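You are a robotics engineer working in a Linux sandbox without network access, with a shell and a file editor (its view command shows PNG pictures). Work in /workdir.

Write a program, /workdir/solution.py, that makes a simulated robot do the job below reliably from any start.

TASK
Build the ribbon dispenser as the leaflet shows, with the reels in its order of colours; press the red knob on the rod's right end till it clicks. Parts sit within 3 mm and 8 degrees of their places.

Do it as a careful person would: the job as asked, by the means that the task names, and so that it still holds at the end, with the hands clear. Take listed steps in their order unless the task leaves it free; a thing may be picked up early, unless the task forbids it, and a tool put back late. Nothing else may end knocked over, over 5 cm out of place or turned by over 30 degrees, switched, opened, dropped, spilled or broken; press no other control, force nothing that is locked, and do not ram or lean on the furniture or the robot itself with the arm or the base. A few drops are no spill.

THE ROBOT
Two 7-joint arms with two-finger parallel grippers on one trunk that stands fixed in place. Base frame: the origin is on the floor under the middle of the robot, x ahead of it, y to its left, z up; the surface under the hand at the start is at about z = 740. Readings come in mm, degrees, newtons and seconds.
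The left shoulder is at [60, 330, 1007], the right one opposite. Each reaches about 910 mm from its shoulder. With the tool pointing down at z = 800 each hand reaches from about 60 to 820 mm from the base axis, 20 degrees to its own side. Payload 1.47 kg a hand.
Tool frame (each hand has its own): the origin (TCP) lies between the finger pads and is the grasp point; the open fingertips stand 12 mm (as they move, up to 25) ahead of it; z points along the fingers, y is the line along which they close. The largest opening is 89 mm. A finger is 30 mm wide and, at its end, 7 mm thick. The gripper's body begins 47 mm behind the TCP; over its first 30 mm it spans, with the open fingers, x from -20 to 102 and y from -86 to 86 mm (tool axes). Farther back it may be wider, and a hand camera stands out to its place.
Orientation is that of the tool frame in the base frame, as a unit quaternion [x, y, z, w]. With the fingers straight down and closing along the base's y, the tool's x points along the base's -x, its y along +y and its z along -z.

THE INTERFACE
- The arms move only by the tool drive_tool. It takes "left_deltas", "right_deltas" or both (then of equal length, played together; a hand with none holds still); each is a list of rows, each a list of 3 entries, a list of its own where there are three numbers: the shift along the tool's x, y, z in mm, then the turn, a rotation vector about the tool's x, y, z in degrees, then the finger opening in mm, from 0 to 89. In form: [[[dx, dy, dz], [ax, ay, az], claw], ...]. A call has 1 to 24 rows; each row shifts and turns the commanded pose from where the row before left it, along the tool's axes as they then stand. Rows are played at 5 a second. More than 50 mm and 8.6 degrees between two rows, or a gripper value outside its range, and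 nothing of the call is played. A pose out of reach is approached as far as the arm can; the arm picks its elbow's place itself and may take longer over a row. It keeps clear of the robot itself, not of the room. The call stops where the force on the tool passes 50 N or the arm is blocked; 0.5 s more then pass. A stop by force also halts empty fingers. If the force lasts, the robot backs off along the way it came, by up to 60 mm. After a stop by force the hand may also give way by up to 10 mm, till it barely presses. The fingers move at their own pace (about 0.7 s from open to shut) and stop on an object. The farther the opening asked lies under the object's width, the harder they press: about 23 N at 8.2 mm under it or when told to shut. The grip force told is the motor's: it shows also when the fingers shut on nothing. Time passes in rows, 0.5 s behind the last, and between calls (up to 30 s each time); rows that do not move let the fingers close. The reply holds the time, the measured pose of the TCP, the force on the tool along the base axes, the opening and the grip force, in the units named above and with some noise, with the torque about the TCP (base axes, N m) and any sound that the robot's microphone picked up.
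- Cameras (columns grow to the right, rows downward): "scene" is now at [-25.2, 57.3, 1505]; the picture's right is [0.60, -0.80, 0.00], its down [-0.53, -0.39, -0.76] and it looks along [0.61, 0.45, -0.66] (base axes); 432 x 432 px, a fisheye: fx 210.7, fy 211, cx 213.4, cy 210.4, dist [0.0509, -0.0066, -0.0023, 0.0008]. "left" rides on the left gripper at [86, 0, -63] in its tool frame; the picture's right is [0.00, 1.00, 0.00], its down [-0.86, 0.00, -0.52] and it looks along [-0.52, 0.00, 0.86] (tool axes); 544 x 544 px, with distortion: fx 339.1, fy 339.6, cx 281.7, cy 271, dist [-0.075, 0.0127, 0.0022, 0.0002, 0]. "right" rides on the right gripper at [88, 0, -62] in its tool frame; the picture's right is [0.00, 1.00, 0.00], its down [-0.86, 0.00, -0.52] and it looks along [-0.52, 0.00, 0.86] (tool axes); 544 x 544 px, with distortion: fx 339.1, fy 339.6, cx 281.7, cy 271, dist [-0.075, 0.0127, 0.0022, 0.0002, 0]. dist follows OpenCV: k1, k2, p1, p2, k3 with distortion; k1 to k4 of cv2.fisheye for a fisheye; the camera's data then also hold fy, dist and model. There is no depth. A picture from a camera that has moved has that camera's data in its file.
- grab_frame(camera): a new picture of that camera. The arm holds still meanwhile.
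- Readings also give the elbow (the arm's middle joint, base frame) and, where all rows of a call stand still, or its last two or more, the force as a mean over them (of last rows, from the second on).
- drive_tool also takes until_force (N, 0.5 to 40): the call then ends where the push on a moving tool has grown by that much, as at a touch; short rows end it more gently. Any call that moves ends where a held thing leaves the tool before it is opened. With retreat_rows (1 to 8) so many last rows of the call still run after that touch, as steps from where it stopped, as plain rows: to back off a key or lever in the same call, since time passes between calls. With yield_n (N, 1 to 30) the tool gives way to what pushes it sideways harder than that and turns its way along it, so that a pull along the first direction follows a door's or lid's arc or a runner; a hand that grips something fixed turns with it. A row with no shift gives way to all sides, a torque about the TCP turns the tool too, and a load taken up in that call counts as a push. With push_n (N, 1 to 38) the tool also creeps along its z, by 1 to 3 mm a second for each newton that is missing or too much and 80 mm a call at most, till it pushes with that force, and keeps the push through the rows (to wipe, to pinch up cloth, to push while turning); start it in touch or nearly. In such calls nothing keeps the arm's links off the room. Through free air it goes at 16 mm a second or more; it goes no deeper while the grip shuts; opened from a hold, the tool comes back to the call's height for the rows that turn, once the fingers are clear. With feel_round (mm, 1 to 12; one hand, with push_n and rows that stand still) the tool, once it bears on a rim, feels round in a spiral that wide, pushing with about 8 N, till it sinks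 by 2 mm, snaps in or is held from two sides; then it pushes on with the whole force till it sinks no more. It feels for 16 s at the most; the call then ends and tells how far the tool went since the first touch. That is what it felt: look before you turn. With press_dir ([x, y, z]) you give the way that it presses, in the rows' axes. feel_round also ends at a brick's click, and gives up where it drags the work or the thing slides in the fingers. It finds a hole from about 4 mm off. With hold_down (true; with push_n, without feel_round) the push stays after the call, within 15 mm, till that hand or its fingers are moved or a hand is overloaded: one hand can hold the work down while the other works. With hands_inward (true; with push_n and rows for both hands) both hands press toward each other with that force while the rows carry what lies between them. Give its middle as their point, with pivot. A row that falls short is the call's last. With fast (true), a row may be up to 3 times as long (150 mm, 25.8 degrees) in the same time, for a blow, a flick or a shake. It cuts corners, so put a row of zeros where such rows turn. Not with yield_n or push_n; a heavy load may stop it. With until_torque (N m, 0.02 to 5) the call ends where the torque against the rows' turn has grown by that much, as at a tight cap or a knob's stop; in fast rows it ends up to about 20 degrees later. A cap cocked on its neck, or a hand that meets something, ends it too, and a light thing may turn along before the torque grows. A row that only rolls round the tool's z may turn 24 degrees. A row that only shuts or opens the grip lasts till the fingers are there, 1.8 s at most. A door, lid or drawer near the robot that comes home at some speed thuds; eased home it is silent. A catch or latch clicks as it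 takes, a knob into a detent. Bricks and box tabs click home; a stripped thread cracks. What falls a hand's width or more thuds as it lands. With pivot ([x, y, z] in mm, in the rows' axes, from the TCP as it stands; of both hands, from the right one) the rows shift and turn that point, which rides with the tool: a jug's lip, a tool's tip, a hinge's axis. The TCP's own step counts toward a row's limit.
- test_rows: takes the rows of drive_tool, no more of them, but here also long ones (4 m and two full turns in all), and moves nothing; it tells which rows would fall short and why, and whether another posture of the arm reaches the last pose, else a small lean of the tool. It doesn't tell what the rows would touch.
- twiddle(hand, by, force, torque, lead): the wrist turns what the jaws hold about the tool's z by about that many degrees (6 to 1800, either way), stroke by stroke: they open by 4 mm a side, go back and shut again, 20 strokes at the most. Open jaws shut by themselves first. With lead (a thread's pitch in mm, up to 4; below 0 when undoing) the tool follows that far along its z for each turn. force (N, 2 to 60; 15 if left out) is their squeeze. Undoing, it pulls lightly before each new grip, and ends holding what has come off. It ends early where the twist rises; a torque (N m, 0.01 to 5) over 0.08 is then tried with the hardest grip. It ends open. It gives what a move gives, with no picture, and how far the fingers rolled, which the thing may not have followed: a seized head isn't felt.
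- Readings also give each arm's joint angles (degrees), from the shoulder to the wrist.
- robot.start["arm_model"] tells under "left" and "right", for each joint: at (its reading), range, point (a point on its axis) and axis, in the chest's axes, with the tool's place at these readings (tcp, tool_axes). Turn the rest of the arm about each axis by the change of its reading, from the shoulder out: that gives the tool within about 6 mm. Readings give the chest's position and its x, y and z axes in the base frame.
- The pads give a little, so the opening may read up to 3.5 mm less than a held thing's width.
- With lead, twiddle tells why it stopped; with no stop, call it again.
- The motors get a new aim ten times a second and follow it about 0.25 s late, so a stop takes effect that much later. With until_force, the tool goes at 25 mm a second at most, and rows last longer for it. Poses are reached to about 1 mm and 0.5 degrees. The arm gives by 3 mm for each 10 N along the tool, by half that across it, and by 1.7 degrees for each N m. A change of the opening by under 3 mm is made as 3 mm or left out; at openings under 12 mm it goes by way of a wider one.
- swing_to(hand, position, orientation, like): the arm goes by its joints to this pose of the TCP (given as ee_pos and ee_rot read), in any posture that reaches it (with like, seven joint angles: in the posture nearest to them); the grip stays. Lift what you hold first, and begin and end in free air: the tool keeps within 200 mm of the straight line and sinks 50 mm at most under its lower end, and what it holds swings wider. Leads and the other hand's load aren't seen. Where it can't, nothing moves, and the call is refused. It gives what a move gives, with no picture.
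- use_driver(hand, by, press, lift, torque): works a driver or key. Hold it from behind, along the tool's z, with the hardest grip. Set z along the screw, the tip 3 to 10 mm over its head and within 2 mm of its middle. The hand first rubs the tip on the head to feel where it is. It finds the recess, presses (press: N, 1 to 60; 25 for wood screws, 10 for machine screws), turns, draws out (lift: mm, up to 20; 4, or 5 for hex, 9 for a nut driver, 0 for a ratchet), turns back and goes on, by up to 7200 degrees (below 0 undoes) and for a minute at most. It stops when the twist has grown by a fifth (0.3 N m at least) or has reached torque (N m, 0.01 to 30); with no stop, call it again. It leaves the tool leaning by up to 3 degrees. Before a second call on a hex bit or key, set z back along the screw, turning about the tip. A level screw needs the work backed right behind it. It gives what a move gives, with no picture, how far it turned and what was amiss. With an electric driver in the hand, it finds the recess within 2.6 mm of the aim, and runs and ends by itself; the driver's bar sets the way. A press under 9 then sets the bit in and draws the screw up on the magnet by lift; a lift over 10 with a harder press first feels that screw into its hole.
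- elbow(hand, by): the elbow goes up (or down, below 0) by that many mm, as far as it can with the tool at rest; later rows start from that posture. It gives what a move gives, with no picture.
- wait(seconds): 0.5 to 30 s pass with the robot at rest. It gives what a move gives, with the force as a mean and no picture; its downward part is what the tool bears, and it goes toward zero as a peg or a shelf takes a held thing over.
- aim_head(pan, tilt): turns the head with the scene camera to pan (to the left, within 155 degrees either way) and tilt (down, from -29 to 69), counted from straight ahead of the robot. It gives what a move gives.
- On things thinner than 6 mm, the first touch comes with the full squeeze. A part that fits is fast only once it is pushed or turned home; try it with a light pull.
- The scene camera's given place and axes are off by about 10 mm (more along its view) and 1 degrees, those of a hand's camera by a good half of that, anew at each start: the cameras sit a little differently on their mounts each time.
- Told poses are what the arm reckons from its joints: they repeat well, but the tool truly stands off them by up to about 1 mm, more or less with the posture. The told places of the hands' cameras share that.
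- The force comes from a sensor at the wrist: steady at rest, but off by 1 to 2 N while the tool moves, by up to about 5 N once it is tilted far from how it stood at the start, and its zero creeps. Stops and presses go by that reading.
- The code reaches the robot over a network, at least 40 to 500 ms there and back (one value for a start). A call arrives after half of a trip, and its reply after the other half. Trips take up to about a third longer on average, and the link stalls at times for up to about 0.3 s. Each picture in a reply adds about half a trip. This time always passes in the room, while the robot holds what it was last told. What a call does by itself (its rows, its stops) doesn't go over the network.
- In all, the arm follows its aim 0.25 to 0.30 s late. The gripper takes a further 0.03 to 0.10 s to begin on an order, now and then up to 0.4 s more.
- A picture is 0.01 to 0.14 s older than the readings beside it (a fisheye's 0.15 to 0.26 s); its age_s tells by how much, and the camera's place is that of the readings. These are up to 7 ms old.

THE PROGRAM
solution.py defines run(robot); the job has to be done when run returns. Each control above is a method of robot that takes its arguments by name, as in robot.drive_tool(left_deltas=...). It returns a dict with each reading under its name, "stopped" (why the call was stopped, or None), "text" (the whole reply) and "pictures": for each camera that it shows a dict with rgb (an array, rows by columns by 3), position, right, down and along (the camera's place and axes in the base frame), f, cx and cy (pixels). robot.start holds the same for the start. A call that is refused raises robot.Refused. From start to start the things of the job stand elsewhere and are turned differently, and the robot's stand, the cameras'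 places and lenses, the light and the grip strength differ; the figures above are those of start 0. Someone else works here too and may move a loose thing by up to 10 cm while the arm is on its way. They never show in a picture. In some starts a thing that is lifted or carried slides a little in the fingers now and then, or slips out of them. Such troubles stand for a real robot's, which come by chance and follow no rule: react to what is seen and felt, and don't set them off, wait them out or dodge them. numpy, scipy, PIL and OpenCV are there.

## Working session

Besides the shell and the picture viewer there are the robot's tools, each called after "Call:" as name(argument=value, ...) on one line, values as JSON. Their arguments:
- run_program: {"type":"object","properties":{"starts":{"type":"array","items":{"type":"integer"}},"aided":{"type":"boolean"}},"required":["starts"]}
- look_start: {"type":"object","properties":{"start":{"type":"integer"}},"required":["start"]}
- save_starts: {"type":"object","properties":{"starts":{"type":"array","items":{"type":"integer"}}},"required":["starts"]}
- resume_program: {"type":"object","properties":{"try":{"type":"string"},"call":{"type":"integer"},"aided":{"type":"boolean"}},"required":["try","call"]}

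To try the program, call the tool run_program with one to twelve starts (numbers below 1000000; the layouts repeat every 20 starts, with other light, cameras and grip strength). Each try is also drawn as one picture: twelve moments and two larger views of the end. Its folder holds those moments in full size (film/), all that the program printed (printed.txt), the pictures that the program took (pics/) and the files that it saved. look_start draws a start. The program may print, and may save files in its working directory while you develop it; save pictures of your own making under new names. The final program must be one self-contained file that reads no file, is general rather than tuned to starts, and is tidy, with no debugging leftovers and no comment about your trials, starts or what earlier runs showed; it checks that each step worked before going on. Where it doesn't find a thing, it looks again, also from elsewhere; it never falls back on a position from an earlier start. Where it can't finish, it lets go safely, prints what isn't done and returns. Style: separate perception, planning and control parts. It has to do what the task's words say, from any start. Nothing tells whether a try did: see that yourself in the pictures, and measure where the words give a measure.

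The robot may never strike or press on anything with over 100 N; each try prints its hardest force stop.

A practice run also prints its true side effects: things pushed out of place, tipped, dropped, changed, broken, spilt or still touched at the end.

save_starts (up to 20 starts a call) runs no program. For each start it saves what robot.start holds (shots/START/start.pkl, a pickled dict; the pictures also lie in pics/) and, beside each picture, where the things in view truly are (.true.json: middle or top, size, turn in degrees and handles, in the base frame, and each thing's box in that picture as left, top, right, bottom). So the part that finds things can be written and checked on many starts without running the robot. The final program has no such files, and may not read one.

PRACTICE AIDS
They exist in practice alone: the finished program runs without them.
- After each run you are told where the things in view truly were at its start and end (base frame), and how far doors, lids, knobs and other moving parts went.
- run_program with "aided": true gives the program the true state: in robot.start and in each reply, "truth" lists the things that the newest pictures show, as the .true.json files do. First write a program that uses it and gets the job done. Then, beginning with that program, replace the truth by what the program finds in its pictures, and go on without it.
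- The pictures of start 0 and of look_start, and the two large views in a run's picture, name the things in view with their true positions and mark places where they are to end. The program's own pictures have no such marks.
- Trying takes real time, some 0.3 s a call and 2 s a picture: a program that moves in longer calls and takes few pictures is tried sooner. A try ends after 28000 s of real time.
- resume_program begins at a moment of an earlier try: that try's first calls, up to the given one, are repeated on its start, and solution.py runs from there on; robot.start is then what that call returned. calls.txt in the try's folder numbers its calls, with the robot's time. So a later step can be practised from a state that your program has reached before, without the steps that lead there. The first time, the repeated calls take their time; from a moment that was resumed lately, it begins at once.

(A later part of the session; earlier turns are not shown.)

```bash
cd /workdir && ls -la . src dev && wc -l src/* && cat src/a_geometry.py src/b_models.py
```

```text
.:
total 44
drwxr-xr-x  9 agent agent 4096 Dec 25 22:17 .
drwxr-xr-x 22 root  root  4096 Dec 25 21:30 ..
drwxr-xr-x  2 agent agent 4096 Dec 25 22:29 data
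drwxr-xr-x  2 agent agent 4096 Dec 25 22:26 dev
drwxr-xr-x  2 agent agent 4096 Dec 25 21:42 pics
drwxr-xr-x 27 agent agent 4096 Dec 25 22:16 runs
drwxr-xr-x 22 agent agent 4096 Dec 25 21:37 shots
-rw-r--r--  1 agent agent 5782 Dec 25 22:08 solution.py
drwxr-xr-x  2 agent agent 4096 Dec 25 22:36 src
drwxr-xr-x  3 agent agent 4096 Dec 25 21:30 start0

dev:
total 25264
drwxr-xr-x 2 agent agent     4096 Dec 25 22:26 .
drwxr-xr-x 9 agent agent     4096 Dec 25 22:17 ..
-rw-r--r-- 1 agent agent     3503 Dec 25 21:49 ba.py
-rw-r--r-- 1 agent agent     2834 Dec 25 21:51 base.py
-rw-r--r-- 1 agent agent      591 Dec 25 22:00 cal1_0.pkl
-rw-r--r-- 1 agent agent      591 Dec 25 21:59 cal1_1.pkl
-rw-r--r-- 1 agent agent      591 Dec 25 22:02 cal2_1.pkl
-rw-r--r-- 1 agent agent  7995689 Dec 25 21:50 cal_left.pkl
-rw-r--r-- 1 agent agent 17768065 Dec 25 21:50 cal_right.pkl
-rw-r--r-- 1 agent agent     1951 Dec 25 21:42 cam.py
-rw-r--r-- 1 agent agent     3029 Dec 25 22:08 ctl0.py
-rw-r--r-- 1 agent agent     1515 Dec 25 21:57 fit0.py
-rw-r--r-- 1 agent agent     2759 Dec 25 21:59 fit1.py
-rw-r--r-- 1 agent agent     1209 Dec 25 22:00 fit2.py
-rw-r--r-- 1 agent agent     3119 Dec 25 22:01 fit3.py
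-rw-r--r-- 1 agent agent    12944 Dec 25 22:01 fitcore.py
-rw-r--r-- 1 agent agent     1366 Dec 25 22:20 lib.py
-rw-r--r-- 1 agent agent      659 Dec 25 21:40 mont.py
-rw-r--r-- 1 agent agent      822 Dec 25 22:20 t1.py
-rw-r--r-- 1 agent agent     2451 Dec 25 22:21 t2.py
-rw-r--r-- 1 agent agent     1103 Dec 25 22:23 t3.py
-rw-r--r-- 1 agent agent     1275 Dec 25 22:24 t4.py
-rw-r--r-- 1 agent agent      535 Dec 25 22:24 t5.py
-rw-r--r-- 1 agent agent     2027 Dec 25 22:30 t6.py

src:
total 84
drwxr-xr-x 2 agent agent  4096 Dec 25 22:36 .
drwxr-xr-x 9 agent agent  4096 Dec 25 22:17 ..
-rw-r--r-- 1 agent agent  2232 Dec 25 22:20 a_geometry.py
-rw-r--r-- 1 agent agent 12357 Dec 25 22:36 b_models.py
-rw-r--r-- 1 agent agent 13808 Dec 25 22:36 c_sight.py
-rw-r--r-- 1 agent agent 16864 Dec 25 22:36 d_scene.py
-rw-r--r-- 1 agent agent 14539 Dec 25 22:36 e_planning.py
-rw-r--r-- 1 agent agent  3699 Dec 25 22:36 f_control.py
   89 src/a_geometry.py
  263 src/b_models.py
  291 src/c_sight.py
  350 src/d_scene.py
  299 src/e_planning.py
   79 src/f_control.py
 1371 total
"""Builds the ribbon dispenser with two arms.

Parts: geometry, models, perception, planning, control, and the job itself.
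Lengths are in mm, angles in degrees, poses are 4 x 4 matrices in the base frame.
"""
import copy
import functools
import itertools

import cv2
import numpy as np
from scipy.spatial import cKDTree
from scipy.spatial.transform import Rotation

# ---------------------------------------------------------------------------
# Geometry
# ---------------------------------------------------------------------------

UP = np.array([0.0, 0.0, 1.0])


def shift(x=0.0, y=0.0, z=0.0):
    pose = np.eye(4)
    pose[:3, 3] = x, y, z
    return pose


def turn(x=0.0, y=0.0, z=0.0):
    """The turn by a rotation vector."""
    pose = np.eye(4)
    pose[:3, :3] = Rotation.from_rotvec([x, y, z], degrees=True).as_matrix()
    return pose


def twist(six):
    return shift(*six[:3]) @ turn(*six[3:6])


def untwist(pose):
    return np.r_[pose[:3, 3], Rotation.from_matrix(pose[:3, :3]).as_rotvec(degrees=True)]


def frame(origin, x, z):
    """The pose with this z axis and an x axis as near to the given one as can be."""
    z = unit(z)
    y = unit(np.cross(z, x))
    pose = shift(*origin)
    pose[:3, :3] = np.column_stack([np.cross(y, z), y, z])
    return pose


def inverse(pose):
    out = np.eye(4)
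    out[:3, :3] = pose[:3, :3].T
    out[:3, 3] = -pose[:3, :3].T @ pose[:3, 3]
    return out


def carry(pose, points):
    return np.asarray(points, float) @ pose[:3, :3].T + pose[:3, 3]


def unit(vector):
    vector = np.asarray(vector, float)
    return vector / np.maximum(np.linalg.norm(vector, axis=-1, keepdims=True), 1e-12)


def wrap(angle):
    return (angle + 180.0) % 360.0 - 180.0


def yaw_of(pose):
    return float(np.degrees(np.arctan2(pose[1, 0], pose[0, 0])))


def angle_between(a, b):
    return float(np.degrees(np.arccos(np.clip(unit(a) @ unit(b), -1.0, 1.0))))


def apart(a, b):
    """Distance and angle between two poses."""
    six = untwist(inverse(a) @ b)
    return float(np.linalg.norm(six[:3])), float(np.linalg.norm(six[3:]))


def blend(a, b, share):
    """The pose that lies this share of the way from a to b."""
    return a @ twist(share * untwist(inverse(a) @ b))



# ---------------------------------------------------------------------------
# Models: the shapes of the things, and of the hand
# ---------------------------------------------------------------------------

PITCH = 31.0          # from slot to slot on the board
SLOT_Y = 11.0         # the slots lie this far behind the board's middle
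SLOT_FLOOR = 4.0
BOARD_TOP = 14.0
RIB_TOP = 21.0
AXLE_Z = 44.0         # the rod's height over the table
CHEEK_FACE = 80.5     # the cheeks' outer faces, from the board's middle
BAR_Y, BAR_Z = -31.0, 27.0
ROD_HALF = 96.5
ROD_NECK = -80.5      # where the rod's head meets its shaft
KNOB_HALF = 9.5
FINGER_HALF = 16.0    # half a finger's width


class Box:
    """A box between two corners, given in the frame pose."""

    def __init__(self, low, high, pose=np.eye(4)):
        self.low, self.high = np.minimum(low, high).astype(float), np.maximum(low, high).astype(float)
        self.pose = pose

    def at(self, pose, margin=0.0):
        return Box(self.low - margin, self.high + margin, pose @ self.pose)

    def gap(self, points):
        """How far the points are outside; below zero, inside."""
        local = carry(inverse(self.pose), points)
        over = np.maximum(self.low - local, local - self.high)
        return np.linalg.norm(np.maximum(over, 0.0), axis=-1) + np.minimum(over.max(axis=-1), 0.0)

    def crossing(self, points, eye):
        """Where the lines from the points to the eye enter and leave the box, and their ways."""
        back = inverse(self.pose)
        points = carry(back, points)
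        way = carry(back, eye) - points
        length = np.linalg.norm(way, axis=1)
        way = way / length[:, None] + 1e-9
        a, b = (self.low - points) / way, (self.high - points) / way
        enter = np.maximum(np.minimum(a, b).max(axis=1), 0.6)
        return enter, np.minimum(np.maximum(a, b).min(axis=1), length), way

    def hides(self, points, eye):
        enter, leave, _ = self.crossing(points, eye)
        return leave > enter

    def lattice(self, spacing):
        axes = [np.linspace(a, b, int(np.ceil((b - a) / spacing)) + 1) for a, b in zip(self.low, self.high)]
        return np.stack(np.meshgrid(*axes), axis=-1).reshape(-1, 3)

    def centreline(self):
        return carry(self.pose, np.linspace(0, 1, 25)[:, None] * [0, 0, self.high[2]])

    def skin(self, spacing):
        points = self.lattice(spacing)
        outside = (np.isclose(points, self.low) | np.isclose(points, self.high)).any(axis=1)
        return carry(self.pose, points[outside])


class Shape:
    """A rigid shape: its creases, its solid, boxes that enclose it, and its flanks if it is round about x."""

    def __init__(self, creases, solid, boxes, flanks=()):
        self.solid, self.boxes, self.flanks = solid, boxes, flanks
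        self.hull = Box(np.min([box.low for box in boxes], axis=0), np.max([box.high for box in boxes], axis=0))
        self.middle = (self.hull.low + self.hull.high) / 2
        samples = [self.sample(crease) for crease in creases]
        self.points, self.tangents = (np.vstack(column) for column in zip(*samples))
        lattice = self.hull.lattice(2.0)
        steps = np.vstack([np.eye(3), -np.eye(3)]) * 1.5
        deep = np.all([solid(*(lattice + step).T) & (self.hull.gap(lattice + step) < 0) for step in steps], axis=0)
        self.core = np.random.default_rng(0).permutation(lattice[deep])[:300]
        self.skin = np.vstack([box.skin(6.0) for box in boxes])

    @staticmethod
    def sample(line, spacing=2.0):
        line = np.asarray(line, float)
        legs = np.diff(line, axis=0)
        run = np.r_[0.0, np.cumsum(np.linalg.norm(legs, axis=1))]
        count = max(1, int(run[-1] / spacing))
        at = (np.arange(count) + 0.5) / count * run[-1]
        leg = np.searchsorted(run, at) - 1
        return line[leg] + unit(legs[leg]) * (at - run[leg])[:, None], unit(legs[leg])

    def edges(self, eye):
        """Points on the creases and on the outline seen from the eye, with their tangents."""
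        samples = [(self.points, self.tangents)]
        distance, side = np.hypot(eye[1], eye[2]), np.arctan2(eye[2], eye[1])
        for (x0, r0), (x1, r1) in self.flanks:
            share = (r0 + (r1 - r0) / (x1 - x0) * (eye[0] - x0)) / max(distance, 1e-6)
            if abs(share) < 1:
                for angle in side + np.arccos(share) * np.array([-1, 1]):
                    c, s = np.cos(angle), np.sin(angle)
                    samples.append(self.sample([(x0, r0 * c, r0 * s), (x1, r1 * c, r1 * s)]))
        return tuple(np.vstack(column) for column in zip(*samples))

    def hides(self, points, eye):
        enter, leave, way = self.hull.crossing(points, eye)
        hidden = leave > enter
        depth = enter[hidden, None] + (leave - enter)[hidden, None] * np.linspace(0.03, 0.99, 28) ** 1.4
        probes = points[hidden, None] + way[hidden, None] * depth[..., None]
        hidden[hidden] = self.solid(*np.moveaxis(probes, -1, 0)).any(axis=1)
        return hidden


def rectangle(x0, x1, y0, y1, z):
    corners = [(x0, y0, z), (x1, y0, z), (x1, y1, z), (x0, y1, z)]
    return [[corners[i - 1], corners[i]] for i in range(4)]


def circle(x, radius, z=0.0):
    angle = np.linspace(0, 2 * np.pi, 73)
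    return np.column_stack([np.full(73, x), radius * np.cos(angle), z + radius * np.sin(angle)])


def board_shape():
    """x runs from left to right, y to the back, z up from the table."""
    creases = rectangle(-92, 92, -45, 45, BOARD_TOP)
    for x in PITCH * (np.arange(6) - 2.5):
        creases += rectangle(x - 3.5, x + 3.5, SLOT_Y - 22.5, SLOT_Y + 22.5, BOARD_TOP)
    for x, side in itertools.product(PITCH * (np.arange(5) - 2), (-1, 1)):
        creases += rectangle(x - 11, x + 11, SLOT_Y + 16 * side, SLOT_Y + 22 * side, RIB_TOP)

    def solid(x, y, z):
        u, v = np.abs(x - PITCH * np.clip(np.round(x / PITCH), -2, 2)), np.abs(y - SLOT_Y)
        slot = (np.abs(u - PITCH / 2) < 3.6) & (v < 22.6)
        rib = (u < 10.9) & (v > 16.1) & (v < 21.9) & (z < RIB_TOP - 0.1)
        return (z < BOARD_TOP - 0.1) & (np.abs(x) < 91.9) & (np.abs(y) < 44.9) & ~slot | rib

    return Shape(creases, solid, [Box([-92, -45, 0], [92, 45, BOARD_TOP]),
                                  Box([-73, SLOT_Y - 22, BOARD_TOP], [73, SLOT_Y + 22, RIB_TOP])])


def holder_shape(x, y, top, posts):
    def solid(a, b, c):
        return (np.abs(a) < x - 0.1) & (np.abs(b) < y - 0.1) & (c < top - 0.1)

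    return Shape(rectangle(-x, x, -y, y, top) + rectangle(-x, x, -y, y, 0.0), solid,
                 [Box([-x, -y, 0], [x, y, top])] + posts)


def plate_shape(arm):
    """A divider, or with its arm toward -y a cheek. x runs through it, z up from the middle of its foot."""
    first = np.arctan2(-26, 22) + np.arccos(14 / np.hypot(26, 22))
    angle = np.linspace(first, np.pi - first, 25)
    arc = np.column_stack([14 * np.cos(angle), 40 + 14 * np.sin(angle)])
    rest = [(-22, 14), (-22, 0)]
    boxes = [Box([-3, -22, 0], [3, 22, 24]), Box([-3, -19, 24], [3, 19, 36]), Box([-3, -15, 36], [3, 15, 54])]
    if arm:
        rest = [(-19.8, 21.7), (-29.5, 29.3), (-37.4, 29.3), (-37.4, 19), (-46.6, 19), (-46.6, 29.3),
                (-52, 29.3), (-52, 10.6), (-22, 10.6), (-22, 0)]
        boxes.append(Box([-3, -52, 10.6], [3, -19, 29.3]))
    corners = [arc[-1], *rest, (22, 0), (22, 14), arc[0]]
    creases = [[(-2.9, *corner), (2.9, *corner)] for corner in rest[1:] + [(22, 0)]]
    for x in (-2.9, 2.9):
        creases += [[(x, *a), (x, *b)] for a, b in zip(corners, corners[1:])]
        creases += [np.column_stack([np.full(len(arc), x), arc]), circle(x, 5, 40)]
    face = np.zeros((560, 760), np.uint8)
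    cv2.fillPoly(face, [np.round((np.vstack([arc, corners[1:-1]]) + [53, 1]) * 10).astype(np.int32)], 1)
    cv2.circle(face, (530, 410), 50, 0, -1)
    face = cv2.erode(face, np.ones((5, 5))) > 0

    def solid(x, y, z):
        row, column = np.clip(z * 10 + 10.5, 0, 559).astype(int), np.clip(y * 10 + 530.5, 0, 759).astype(int)
        return face[row, column] & (np.abs(x) < 2.8)

    return Shape(creases, solid, boxes)


def round_shape(profile, rings, flanks, boxes, bore=0.0):
    """A shape that is round about x; profile and rings are pairs of x and radius."""
    xs, radii = np.array(profile, float).T

    def solid(x, y, z):
        radius = np.hypot(y, z)
        return (radius < np.interp(x, xs, radii) - 0.12) & (radius >= bore) & (x > xs[0] + 0.1) & (x < xs[-1] - 0.1)

    return Shape([circle(*ring) for ring in rings], solid, [Box([a, -r, -r], [b, r, r]) for a, b, r in boxes], flanks)


def reel_shape():
    profile = [(-11, 28), (-9.5, 28), (-9.49, 26.5), (9.49, 26.5), (9.5, 28), (11, 28)]
    rings = [(x, r) for x in (-11, 11) for r in (28, 22, 12, 7)] + profile[2:4]
    shape = round_shape(profile, rings, [profile[2:4]], [(-11, 11, 28)], bore=7.1)
    shape.boxes = [Box([-11, -y, -z], [11, y, z]) for y, z in ((28, 10), (26, 20), (20, 26), (10, 28))]
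    shape.skin = np.vstack([circle(x, 28)[::3] for x in (-11, 0, 11)])
    return shape


def rod_shape():
    """The head lies toward -x."""
    profile = [(-96.5, 8), (-93.5, 11), (-82, 11), (ROD_NECK, 9.5), (ROD_NECK + 0.01, 4), (94, 4), (ROD_HALF, 2)]
    return round_shape(profile, profile, [profile[i:i + 2] for i in (0, 1, 4, 5)],
                       [(-ROD_HALF, ROD_NECK, 11), (ROD_NECK, ROD_HALF, 4)])


def knob_shape():
    """The bore opens toward -x."""
    profile = [(-KNOB_HALF, 9), (-7.5, 11), (6.5, 11), (KNOB_HALF, 8)]
    return round_shape(profile, profile + [(-KNOB_HALF, 5.2)], [profile[1:3], profile[2:4]],
                       [(-KNOB_HALF, KNOB_HALF, 11)])


def bar_shape():
    profile = [(-86.5, 6.5), (-83.5, 6.5), (-83.49, 3.8), (83.49, 3.8), (83.5, 6.5), (86.5, 6.5)]
    return round_shape(profile, profile[:2] + profile[4:], [profile[i:i + 2] for i in (0, 2, 4)],
                       [(-86.5, -83.5, 6.5), (-83.5, 83.5, 4), (83.5, 86.5, 6.5)])


def fingers_shape():
    """The dark outline that the open fingers show to their own camera, in the tool frame."""
    creases, boxes = [], []
    for side in (-1, 1):
        inner, outer = 45.2 * side, 52.1 * side
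        creases += [[(-16, inner, 6.8), (-16, inner, -22.8)], [(-12, inner, 10.8), (12, inner, 10.8)],
                    [(16, outer, 7.2), (16, outer, -4.8)], [(14, 47.2 * side, 11.4), (14, 50.7 * side, 11.4)]]
        boxes.append(Box([-16, inner, -30], [16, outer, 11.4]))
    return Shape(creases, lambda x, y, z: np.zeros(np.shape(x), bool), boxes)


SHAPES = {
    "board": board_shape(),
    "reel holder": holder_shape(128, 28, 8, [Box([-122, -24, 8], [122, 24, 15])]),
    "plate holder": holder_shape(112, 32, 14, []),
    "rod holder": holder_shape(75, 45, 8, [Box([x, y, 8], [x + 12, y + 18, 25]) for x in (-63, 51) for y in (-41, 23)]),
    "cheek": plate_shape(arm=True),
    "divider": plate_shape(arm=False),
    "reel": reel_shape(),
    "rod": rod_shape(),
    "knob": knob_shape(),
    "bar": bar_shape(),
    "fingers": fingers_shape(),
}

# The seats of each holder: the kinds of part that a seat may hold, and the seat's place.
SEATS = {
    "reel holder": [(("reel",), shift(54.0 * (i - 2), 0, 38)) for i in range(5)],
    "plate holder": [(("divider", "cheek"), shift(37.6 * (i - 2.5), 0, 4)) for i in range(6)],
    "rod holder": [(("rod",), shift(-2, 32, 24)), (("knob",), shift(0, 0, 19)), (("bar",), shift(0, -32, 24))],
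}


def fingertip(opening):
    """How far the fingertips stand ahead of the TCP."""
    return np.sqrt(55.0 ** 2 - (opening / 2 - 8.9) ** 2) - 30.9


def hand_boxes(opening):
    """Boxes that enclose a hand, in its tool frame: first the fingers, last the camera and the wrist."""
    tip, half = fingertip(opening), opening / 2
    boxes = []
    for y0, y1, z0, z1, x in ((half, half + 7.5, tip - 10, tip, FINGER_HALF),
                              (half, half + 12.5, tip - 42, tip - 10, FINGER_HALF),
                              (half - 6, half + 20, tip - 58, tip - 38, 18),
                              (0, max(50, half + 40), -80, tip - 54, 18)):
        boxes += [Box([-x, y0 * side, z0], [x, y1 * side, z1]) for side in (-1, 1)]
    return boxes + [Box([-38, -52, -165], [38, 52, -47]), Box([-66, -21, -136], [-38, 21, -84]),
                    Box([38, -26, -110], [106, 26, -47]), Box([-52, -52, -300], [52, 52, -165])]
```

```bash
cd /workdir && cat src/c_sight.py
```

```text
# ---------------------------------------------------------------------------
# Perception, first half: pictures, and fitting shapes to their edges
# ---------------------------------------------------------------------------

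HANDS = ("left", "right")
CAMERA_MOUNT = frame([86.5, 0.0, -62.8], [0, 1, 0], [-0.5165, 0.0, 0.8563])
WOOD = (160, 128, 90)


class Link:
    """A pose that a fit may change. It is expected at mean, give or take spread (three shifts, three turns)."""

    def __init__(self, pose=np.eye(4), spread=(0, 0, 0, 0, 0, 0)):
        self.pose, self.mean, self.spread = pose, pose, np.array(spread, float)

    def strayed(self):
        return untwist(inverse(self.mean) @ self.pose)

    def nudge(self, step):
        self.pose = self.pose @ twist(step)


class Lens:
    """How a lens departs from its data: focal length (per cent), centre (pixels), distortion (per cent)."""

    def __init__(self):
        self.error, self.spread = np.zeros(4), np.array([0.3, 1.5, 1.5, 0.1])

    def strayed(self):
        return self.error

    def nudge(self, step):
        self.error = self.error + step


def pose_of(chain):
    return functools.reduce(np.matmul, [link.pose for link in chain])


class Thing:
    """A thing and its pose on its parent, which is another thing or a hand."""

    def __init__(self, kind, parent, pose, spread):
        self.kind, self.shape, self.colour = kind, SHAPES.get(kind), None
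        self.put(parent, pose, spread)

    def put(self, parent, pose, spread):
        self.parent, self.link = parent, Link(pose, spread)

    def chain(self, tools):
        if self.parent in HANDS:
            return tools[self.parent] + [self.link]
        return (self.parent.chain(tools) if self.parent else []) + [self.link]

    def in_hand(self):
        return self.parent in HANDS or self.parent is not None and self.parent.in_hand()

    def pose(self, tools=None):
        return pose_of(self.chain(tools))


def edge_field(image):
    """For each pixel the way of its edge as cosine and sine of twice the angle, scaled by how clear the edge is."""
    smooth = cv2.GaussianBlur(image.astype(np.float32), (0, 0), 0.8)
    gx, gy = (cv2.Sobel(smooth, cv2.CV_32F, *order, scale=0.125) for order in ((1, 0), (0, 1)))
    field = cv2.GaussianBlur(np.dstack([(gx * gx - gy * gy).sum(axis=2), 2 * (gx * gy).sum(axis=2)]), (0, 0), 0.8)
    return field / (np.linalg.norm(field, axis=2, keepdims=True) + 60.0)


def doubled(directions):
    x, y = np.moveaxis(directions, -1, 0)
    return np.stack([x * x - y * y, 2 * x * y], axis=-1)


def pick(image, pixels):
    """The image's values at an array of rows by columns of pixels."""
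    return cv2.remap(image, pixels.astype(np.float32), None, cv2.INTER_LINEAR)


def hsv(rgb):
    return cv2.cvtColor(rgb.astype(np.float32) / 255, cv2.COLOR_RGB2HSV)


def balance(rgb):
    """The picture with its colour cast and exposure evened out by the wood that it shows."""
    hue, saturation, brightness = np.moveaxis(hsv(rgb[::4, ::4]), -1, 0)
    wood = rgb[::4, ::4][(hue > 20) & (hue < 52) & (saturation > 0.22) & (saturation < 0.7) & (brightness > 0.3)]
    gain = np.array(WOOD) / np.median(wood, axis=0) if len(wood) > 300 else 1.0
    return np.clip(cv2.GaussianBlur(rgb, (0, 0), 0.6) * gain, 0, 255).astype(np.uint8)


class View:
    """A picture of a hand's camera, with the chains of links that lead to both tools as they then stood."""

    def __init__(self, picture, hand, mount, lens, tools, openings):
        self.picture, self.hand, self.lens, self.tools, self.openings = picture, hand, lens, tools, openings
        self.chain = tools[hand] + [mount]
        self.rgb = np.ascontiguousarray(picture["rgb"])
        self.light = cv2.GaussianBlur(self.rgb.astype(np.float32) ** 2 / 255, (0, 0), 0.6)
        self.field = edge_field(self.rgb)
        self.balanced = balance(self.rgb)

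    @property
    def eye(self):
        return pose_of(self.chain)[:3, 3]

    def moved(self, tools, openings):
        """This view as it would be with the hands at other poses; good only for asking what it shows."""
        view = copy.copy(self)
        view.tools, view.openings = {hand: [Link(pose)] for hand, pose in tools.items()}, openings
        view.chain = view.tools[self.hand] + self.chain[-1:]
        return view

    def project(self, points, lens_step=0.0):
        data, error = self.picture, self.lens.error + lens_step
        k1, k2, p1, p2, k3 = data["dist"]
        x, y, z = np.moveaxis(carry(inverse(pose_of(self.chain)), points), -1, 0)
        x, y = x / np.maximum(z, 1e-3), y / np.maximum(z, 1e-3)
        rr = np.minimum(x * x + y * y, 4.0)
        radial = 1 + rr * (k1 + error[3] / 100 + rr * (k2 + rr * k3))
        u = x * radial + 2 * p1 * x * y + p2 * (rr + 2 * x * x)
        v = y * radial + p1 * (rr + 2 * y * y) + 2 * p2 * x * y
        zoom = 1 + error[0] / 100
        pixels = np.stack([u * data["f"] * zoom + data["cx"] + error[1],
                           v * data["fy"] * zoom + data["cy"] + error[2]], axis=-1)
        return np.where(rr[..., None] < 4.0, pixels, -100.0)

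    def shows(self, points, things=(), hands=HANDS):
        """Which points lie in the picture, with none of these things and hands before them."""
        pixels, eye = self.project(points), self.eye
        seen = np.all((pixels > 4) & (pixels < np.array(self.rgb.shape[1::-1]) - 5), axis=1)
        for hand in hands:
            boxes = hand_boxes(self.openings[hand])
            for box in boxes[:-2] if hand == self.hand else boxes:
                seen[seen] = ~box.at(pose_of(self.tools[hand]), 0.7).hides(points[seen], eye)
        for thing in things:
            back = inverse(thing.pose(self.tools))
            seen[seen] = ~thing.shape.hides(carry(back, points[seen]), carry(back, eye))
        return seen

    def colours(self, points):
        """Hue (degrees), saturation and brightness (0 to 1) where the points appear."""
        return hsv(pick(self.balanced, self.project(points).reshape(-1, 1, 2)))[:, 0]

    def flatten(self, points):
        """The picture laid on a grid of points, and where on it something is seen."""
        coarse = points[::3, ::3]
        seen = self.shows(coarse.reshape(-1, 3)).reshape(coarse.shape[:2]).astype(np.uint8)
        seen = cv2.resize(cv2.erode(seen, np.ones((3, 3))), points.shape[1::-1], interpolation=cv2.INTER_NEAREST)
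        return pick(self.balanced, self.project(points)), seen > 0


class Trace:
    """The edge points of a thing that a view ought to show."""

    def __init__(self, view, thing, others):
        self.view, self.thing, self.chain = view, thing, thing.chain(view.tools)
        pose = pose_of(self.chain)
        points, tangents = thing.shape.edges(carry(inverse(pose), view.eye))
        if thing.kind == "fingers":
            seen = view.shows(carry(pose, points), hands=()) & (thing.parent == view.hand)
        else:
            seen = view.shows(carry(pose, points), {thing, *others})
        self.points, self.tangents = points[seen], tangents[seen]
        self.trust = np.ones(len(self.points))

    def project(self, poses=None):
        """The points in the base frame and in the picture, and the edges' normals there."""
        poses = pose_of(self.chain) if poses is None else poses
        turned = np.swapaxes(poses[..., :3, :3], -1, -2)
        points = self.points @ turned + poses[..., None, :3, 3]
        pixels = self.view.project(points)
        along = unit(self.view.project(points + 0.2 * self.tangents @ turned) - pixels)
        return points, pixels, along[..., ::-1] * [-1, 1]

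    def measure(self, reach):
        """How far the picture's edges lie off the points along the normals, and how clear they are."""
        _, pixels, normals = self.project()
        steps = np.arange(-reach - 1, reach + 1.01, 0.5)
        line = pixels[:, None] + steps[None, :, None] * normals[:, None]
        along = (normals[:, ::-1] * [1, -1])[:, None]
        light = np.mean([pick(self.view.light, line + side * along) for side in (-1.2, 0, 1.2)], axis=0)
        slope = np.linalg.norm(light[:, 2:] - light[:, :-2], axis=2)
        shade = np.sqrt(255 * np.maximum(light, 0))
        contrast = np.linalg.norm(shade[:, 2:] - shade[:, :-2], axis=2)
        peak = (slope[:, 1:-1] >= slope[:, :-2]) & (slope[:, 1:-1] > slope[:, 2:])
        merit = peak * slope[:, 1:-1] * np.exp(-2 * (steps[2:-2] / reach) ** 2)
        row, best = np.arange(len(pixels)), merit.argmax(axis=1) + 1
        before, top, after = slope[row, best - 1], slope[row, best], slope[row, best + 1]
        offset = steps[best + 1] + 0.25 * (before - after) / np.minimum(before - 2 * top + after, -1e-6)
        clear = np.clip((contrast[row, best] - 3) / 12, 0, 1) * peak.any(axis=1)
        return np.clip(offset, -reach, reach), clear * self.trust

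    def support(self, poses=None):
        """How much edge of the right way the picture has under each point."""
        _, pixels, normals = self.project(poses)
        field = pick(self.view.field, pixels.reshape(-1, len(self.points), 2)).reshape(pixels.shape)
        return (field * doubled(normals)).sum(axis=-1)

    def jacobian(self, columns, width):
        points, pixels, normals = self.project()

        def rate(moved):
            return ((moved - pixels) * normals).sum(axis=1) / 0.1

        pull = np.column_stack([rate(self.view.project(points + 0.1 * axis)) for axis in np.eye(3)])
        rows = np.zeros((len(points), width))
        for chain, sign in ((self.chain, 1), (self.view.chain, -1)):
            for depth, link in enumerate(chain):
                if link in columns:
                    pose = pose_of(chain[:depth + 1])
                    local = pull @ pose[:3, :3]
                    lever = np.radians(np.cross(carry(inverse(pose), points), local))
                    rows[:, columns[link]] += sign * np.hstack([local, lever])
        if self.view.lens in columns:
            rows[:, columns[self.view.lens]] = np.column_stack(
                [rate(self.view.project(points, 0.1 * axis)) for axis in np.eye(4)])
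        return rows


def traces_of(views, things, others):
    """The traces of the things in the views. Edges that run close beside others are hardly trusted."""
    found = []
    for view in views:
        traces = [trace for trace in (Trace(view, thing, others) for thing in things) if len(trace.points) > 2]
        if not traces:
            continue
        _, pixels, normals = (np.vstack(column) for column in zip(*(trace.project() for trace in traces)))
        a, b = cKDTree(pixels).query_pairs(5, output_type="ndarray").T
        across = np.abs(((pixels[a] - pixels[b]) * normals[a]).sum(axis=1))
        crowded = (np.abs((normals[a] * normals[b]).sum(axis=1)) > 0.95) & (across > 0.7) & (across < 3)
        trust = np.ones(len(pixels))
        trust[np.r_[a[crowded], b[crowded]]] = 0.1
        for trace, share in zip(traces, np.split(trust, np.cumsum([len(trace.points) for trace in traces]))):
            trace.trust = share
        found += traces
    return found


def fit(traces, free, reaches):
    """Changes the free links and lenses till the traces lie on the pictures' edges, seeking ever nearer."""
    if not traces:
        return
    free = list(dict.fromkeys(free))
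    ends = np.cumsum([len(item.spread) for item in free])
    columns = {item: slice(end - len(item.spread), end) for item, end in zip(free, ends)}
    stiffness = 1 / np.maximum(np.concatenate([item.spread for item in free]), 1e-4) ** 2
    for reach in reaches:
        offset, clear = (np.concatenate(column) for column in zip(*(trace.measure(reach) for trace in traces)))
        rows = np.vstack([trace.jacobian(columns, ends[-1]) for trace in traces])
        strayed = np.concatenate([item.strayed() for item in free])
        step = np.zeros(ends[-1])
        for scale in reach / np.array([2.0, 3.0, 4.0, 4.0]):
            weighted = rows.T * (clear / (1 + ((offset - rows @ step) / scale) ** 2) ** 2)
            step = np.linalg.solve(weighted @ rows + np.diag(stiffness), weighted @ offset - stiffness * strayed)
        for item in free:
            item.nudge(step[columns[item]])


def sweep(traces, link, spans, steps):
    """Sets the link to the pose on a grid about it (six spans and steps) where the traces have most support."""
    axes = [np.arange(-int(span / step), int(span / step) + 1) * step for span, step in zip(spans, steps)]
    sixes = np.array(list(itertools.product(*axes)), float)
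    moves = np.tile(np.eye(4), (len(sixes), 1, 1))
    moves[:, :3, :3], moves[:, :3, 3] = Rotation.from_rotvec(sixes[:, 3:], degrees=True).as_matrix(), sixes[:, :3]
    support = -0.01 * np.linalg.norm(sixes / np.maximum(spans, 1e-6), axis=1)
    total = sum(len(trace.points) for trace in traces)
    for trace in traces:
        few = copy.copy(trace)
        stride = max(1, total // 250)
        few.points, few.tangents = trace.points[::stride], trace.tangents[::stride]
        if link in trace.chain:
            pivot = pose_of(trace.chain[:trace.chain.index(link) + 1])
            poses = pivot @ moves @ inverse(pivot) @ pose_of(trace.chain)
        else:
            pivot = pose_of(trace.view.chain)
            poses = pivot @ np.linalg.inv(moves) @ inverse(pivot) @ pose_of(trace.chain)
        support += few.support(poses).sum(axis=1) * stride / total
    link.nudge(sixes[support.argmax()])


def agreement(traces):
    """The share of the traces' points that lie on an edge of the picture."""
    hits = total = 0.0
    for trace in traces:
        offset, clear = trace.measure(2.5)
        hits += (np.minimum(clear * 2, trace.trust) * (np.abs(offset) < 0.8) * (trace.support() > 0.1)).sum()
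        total += trace.trust.sum()
    return hits / (total + 10)
```

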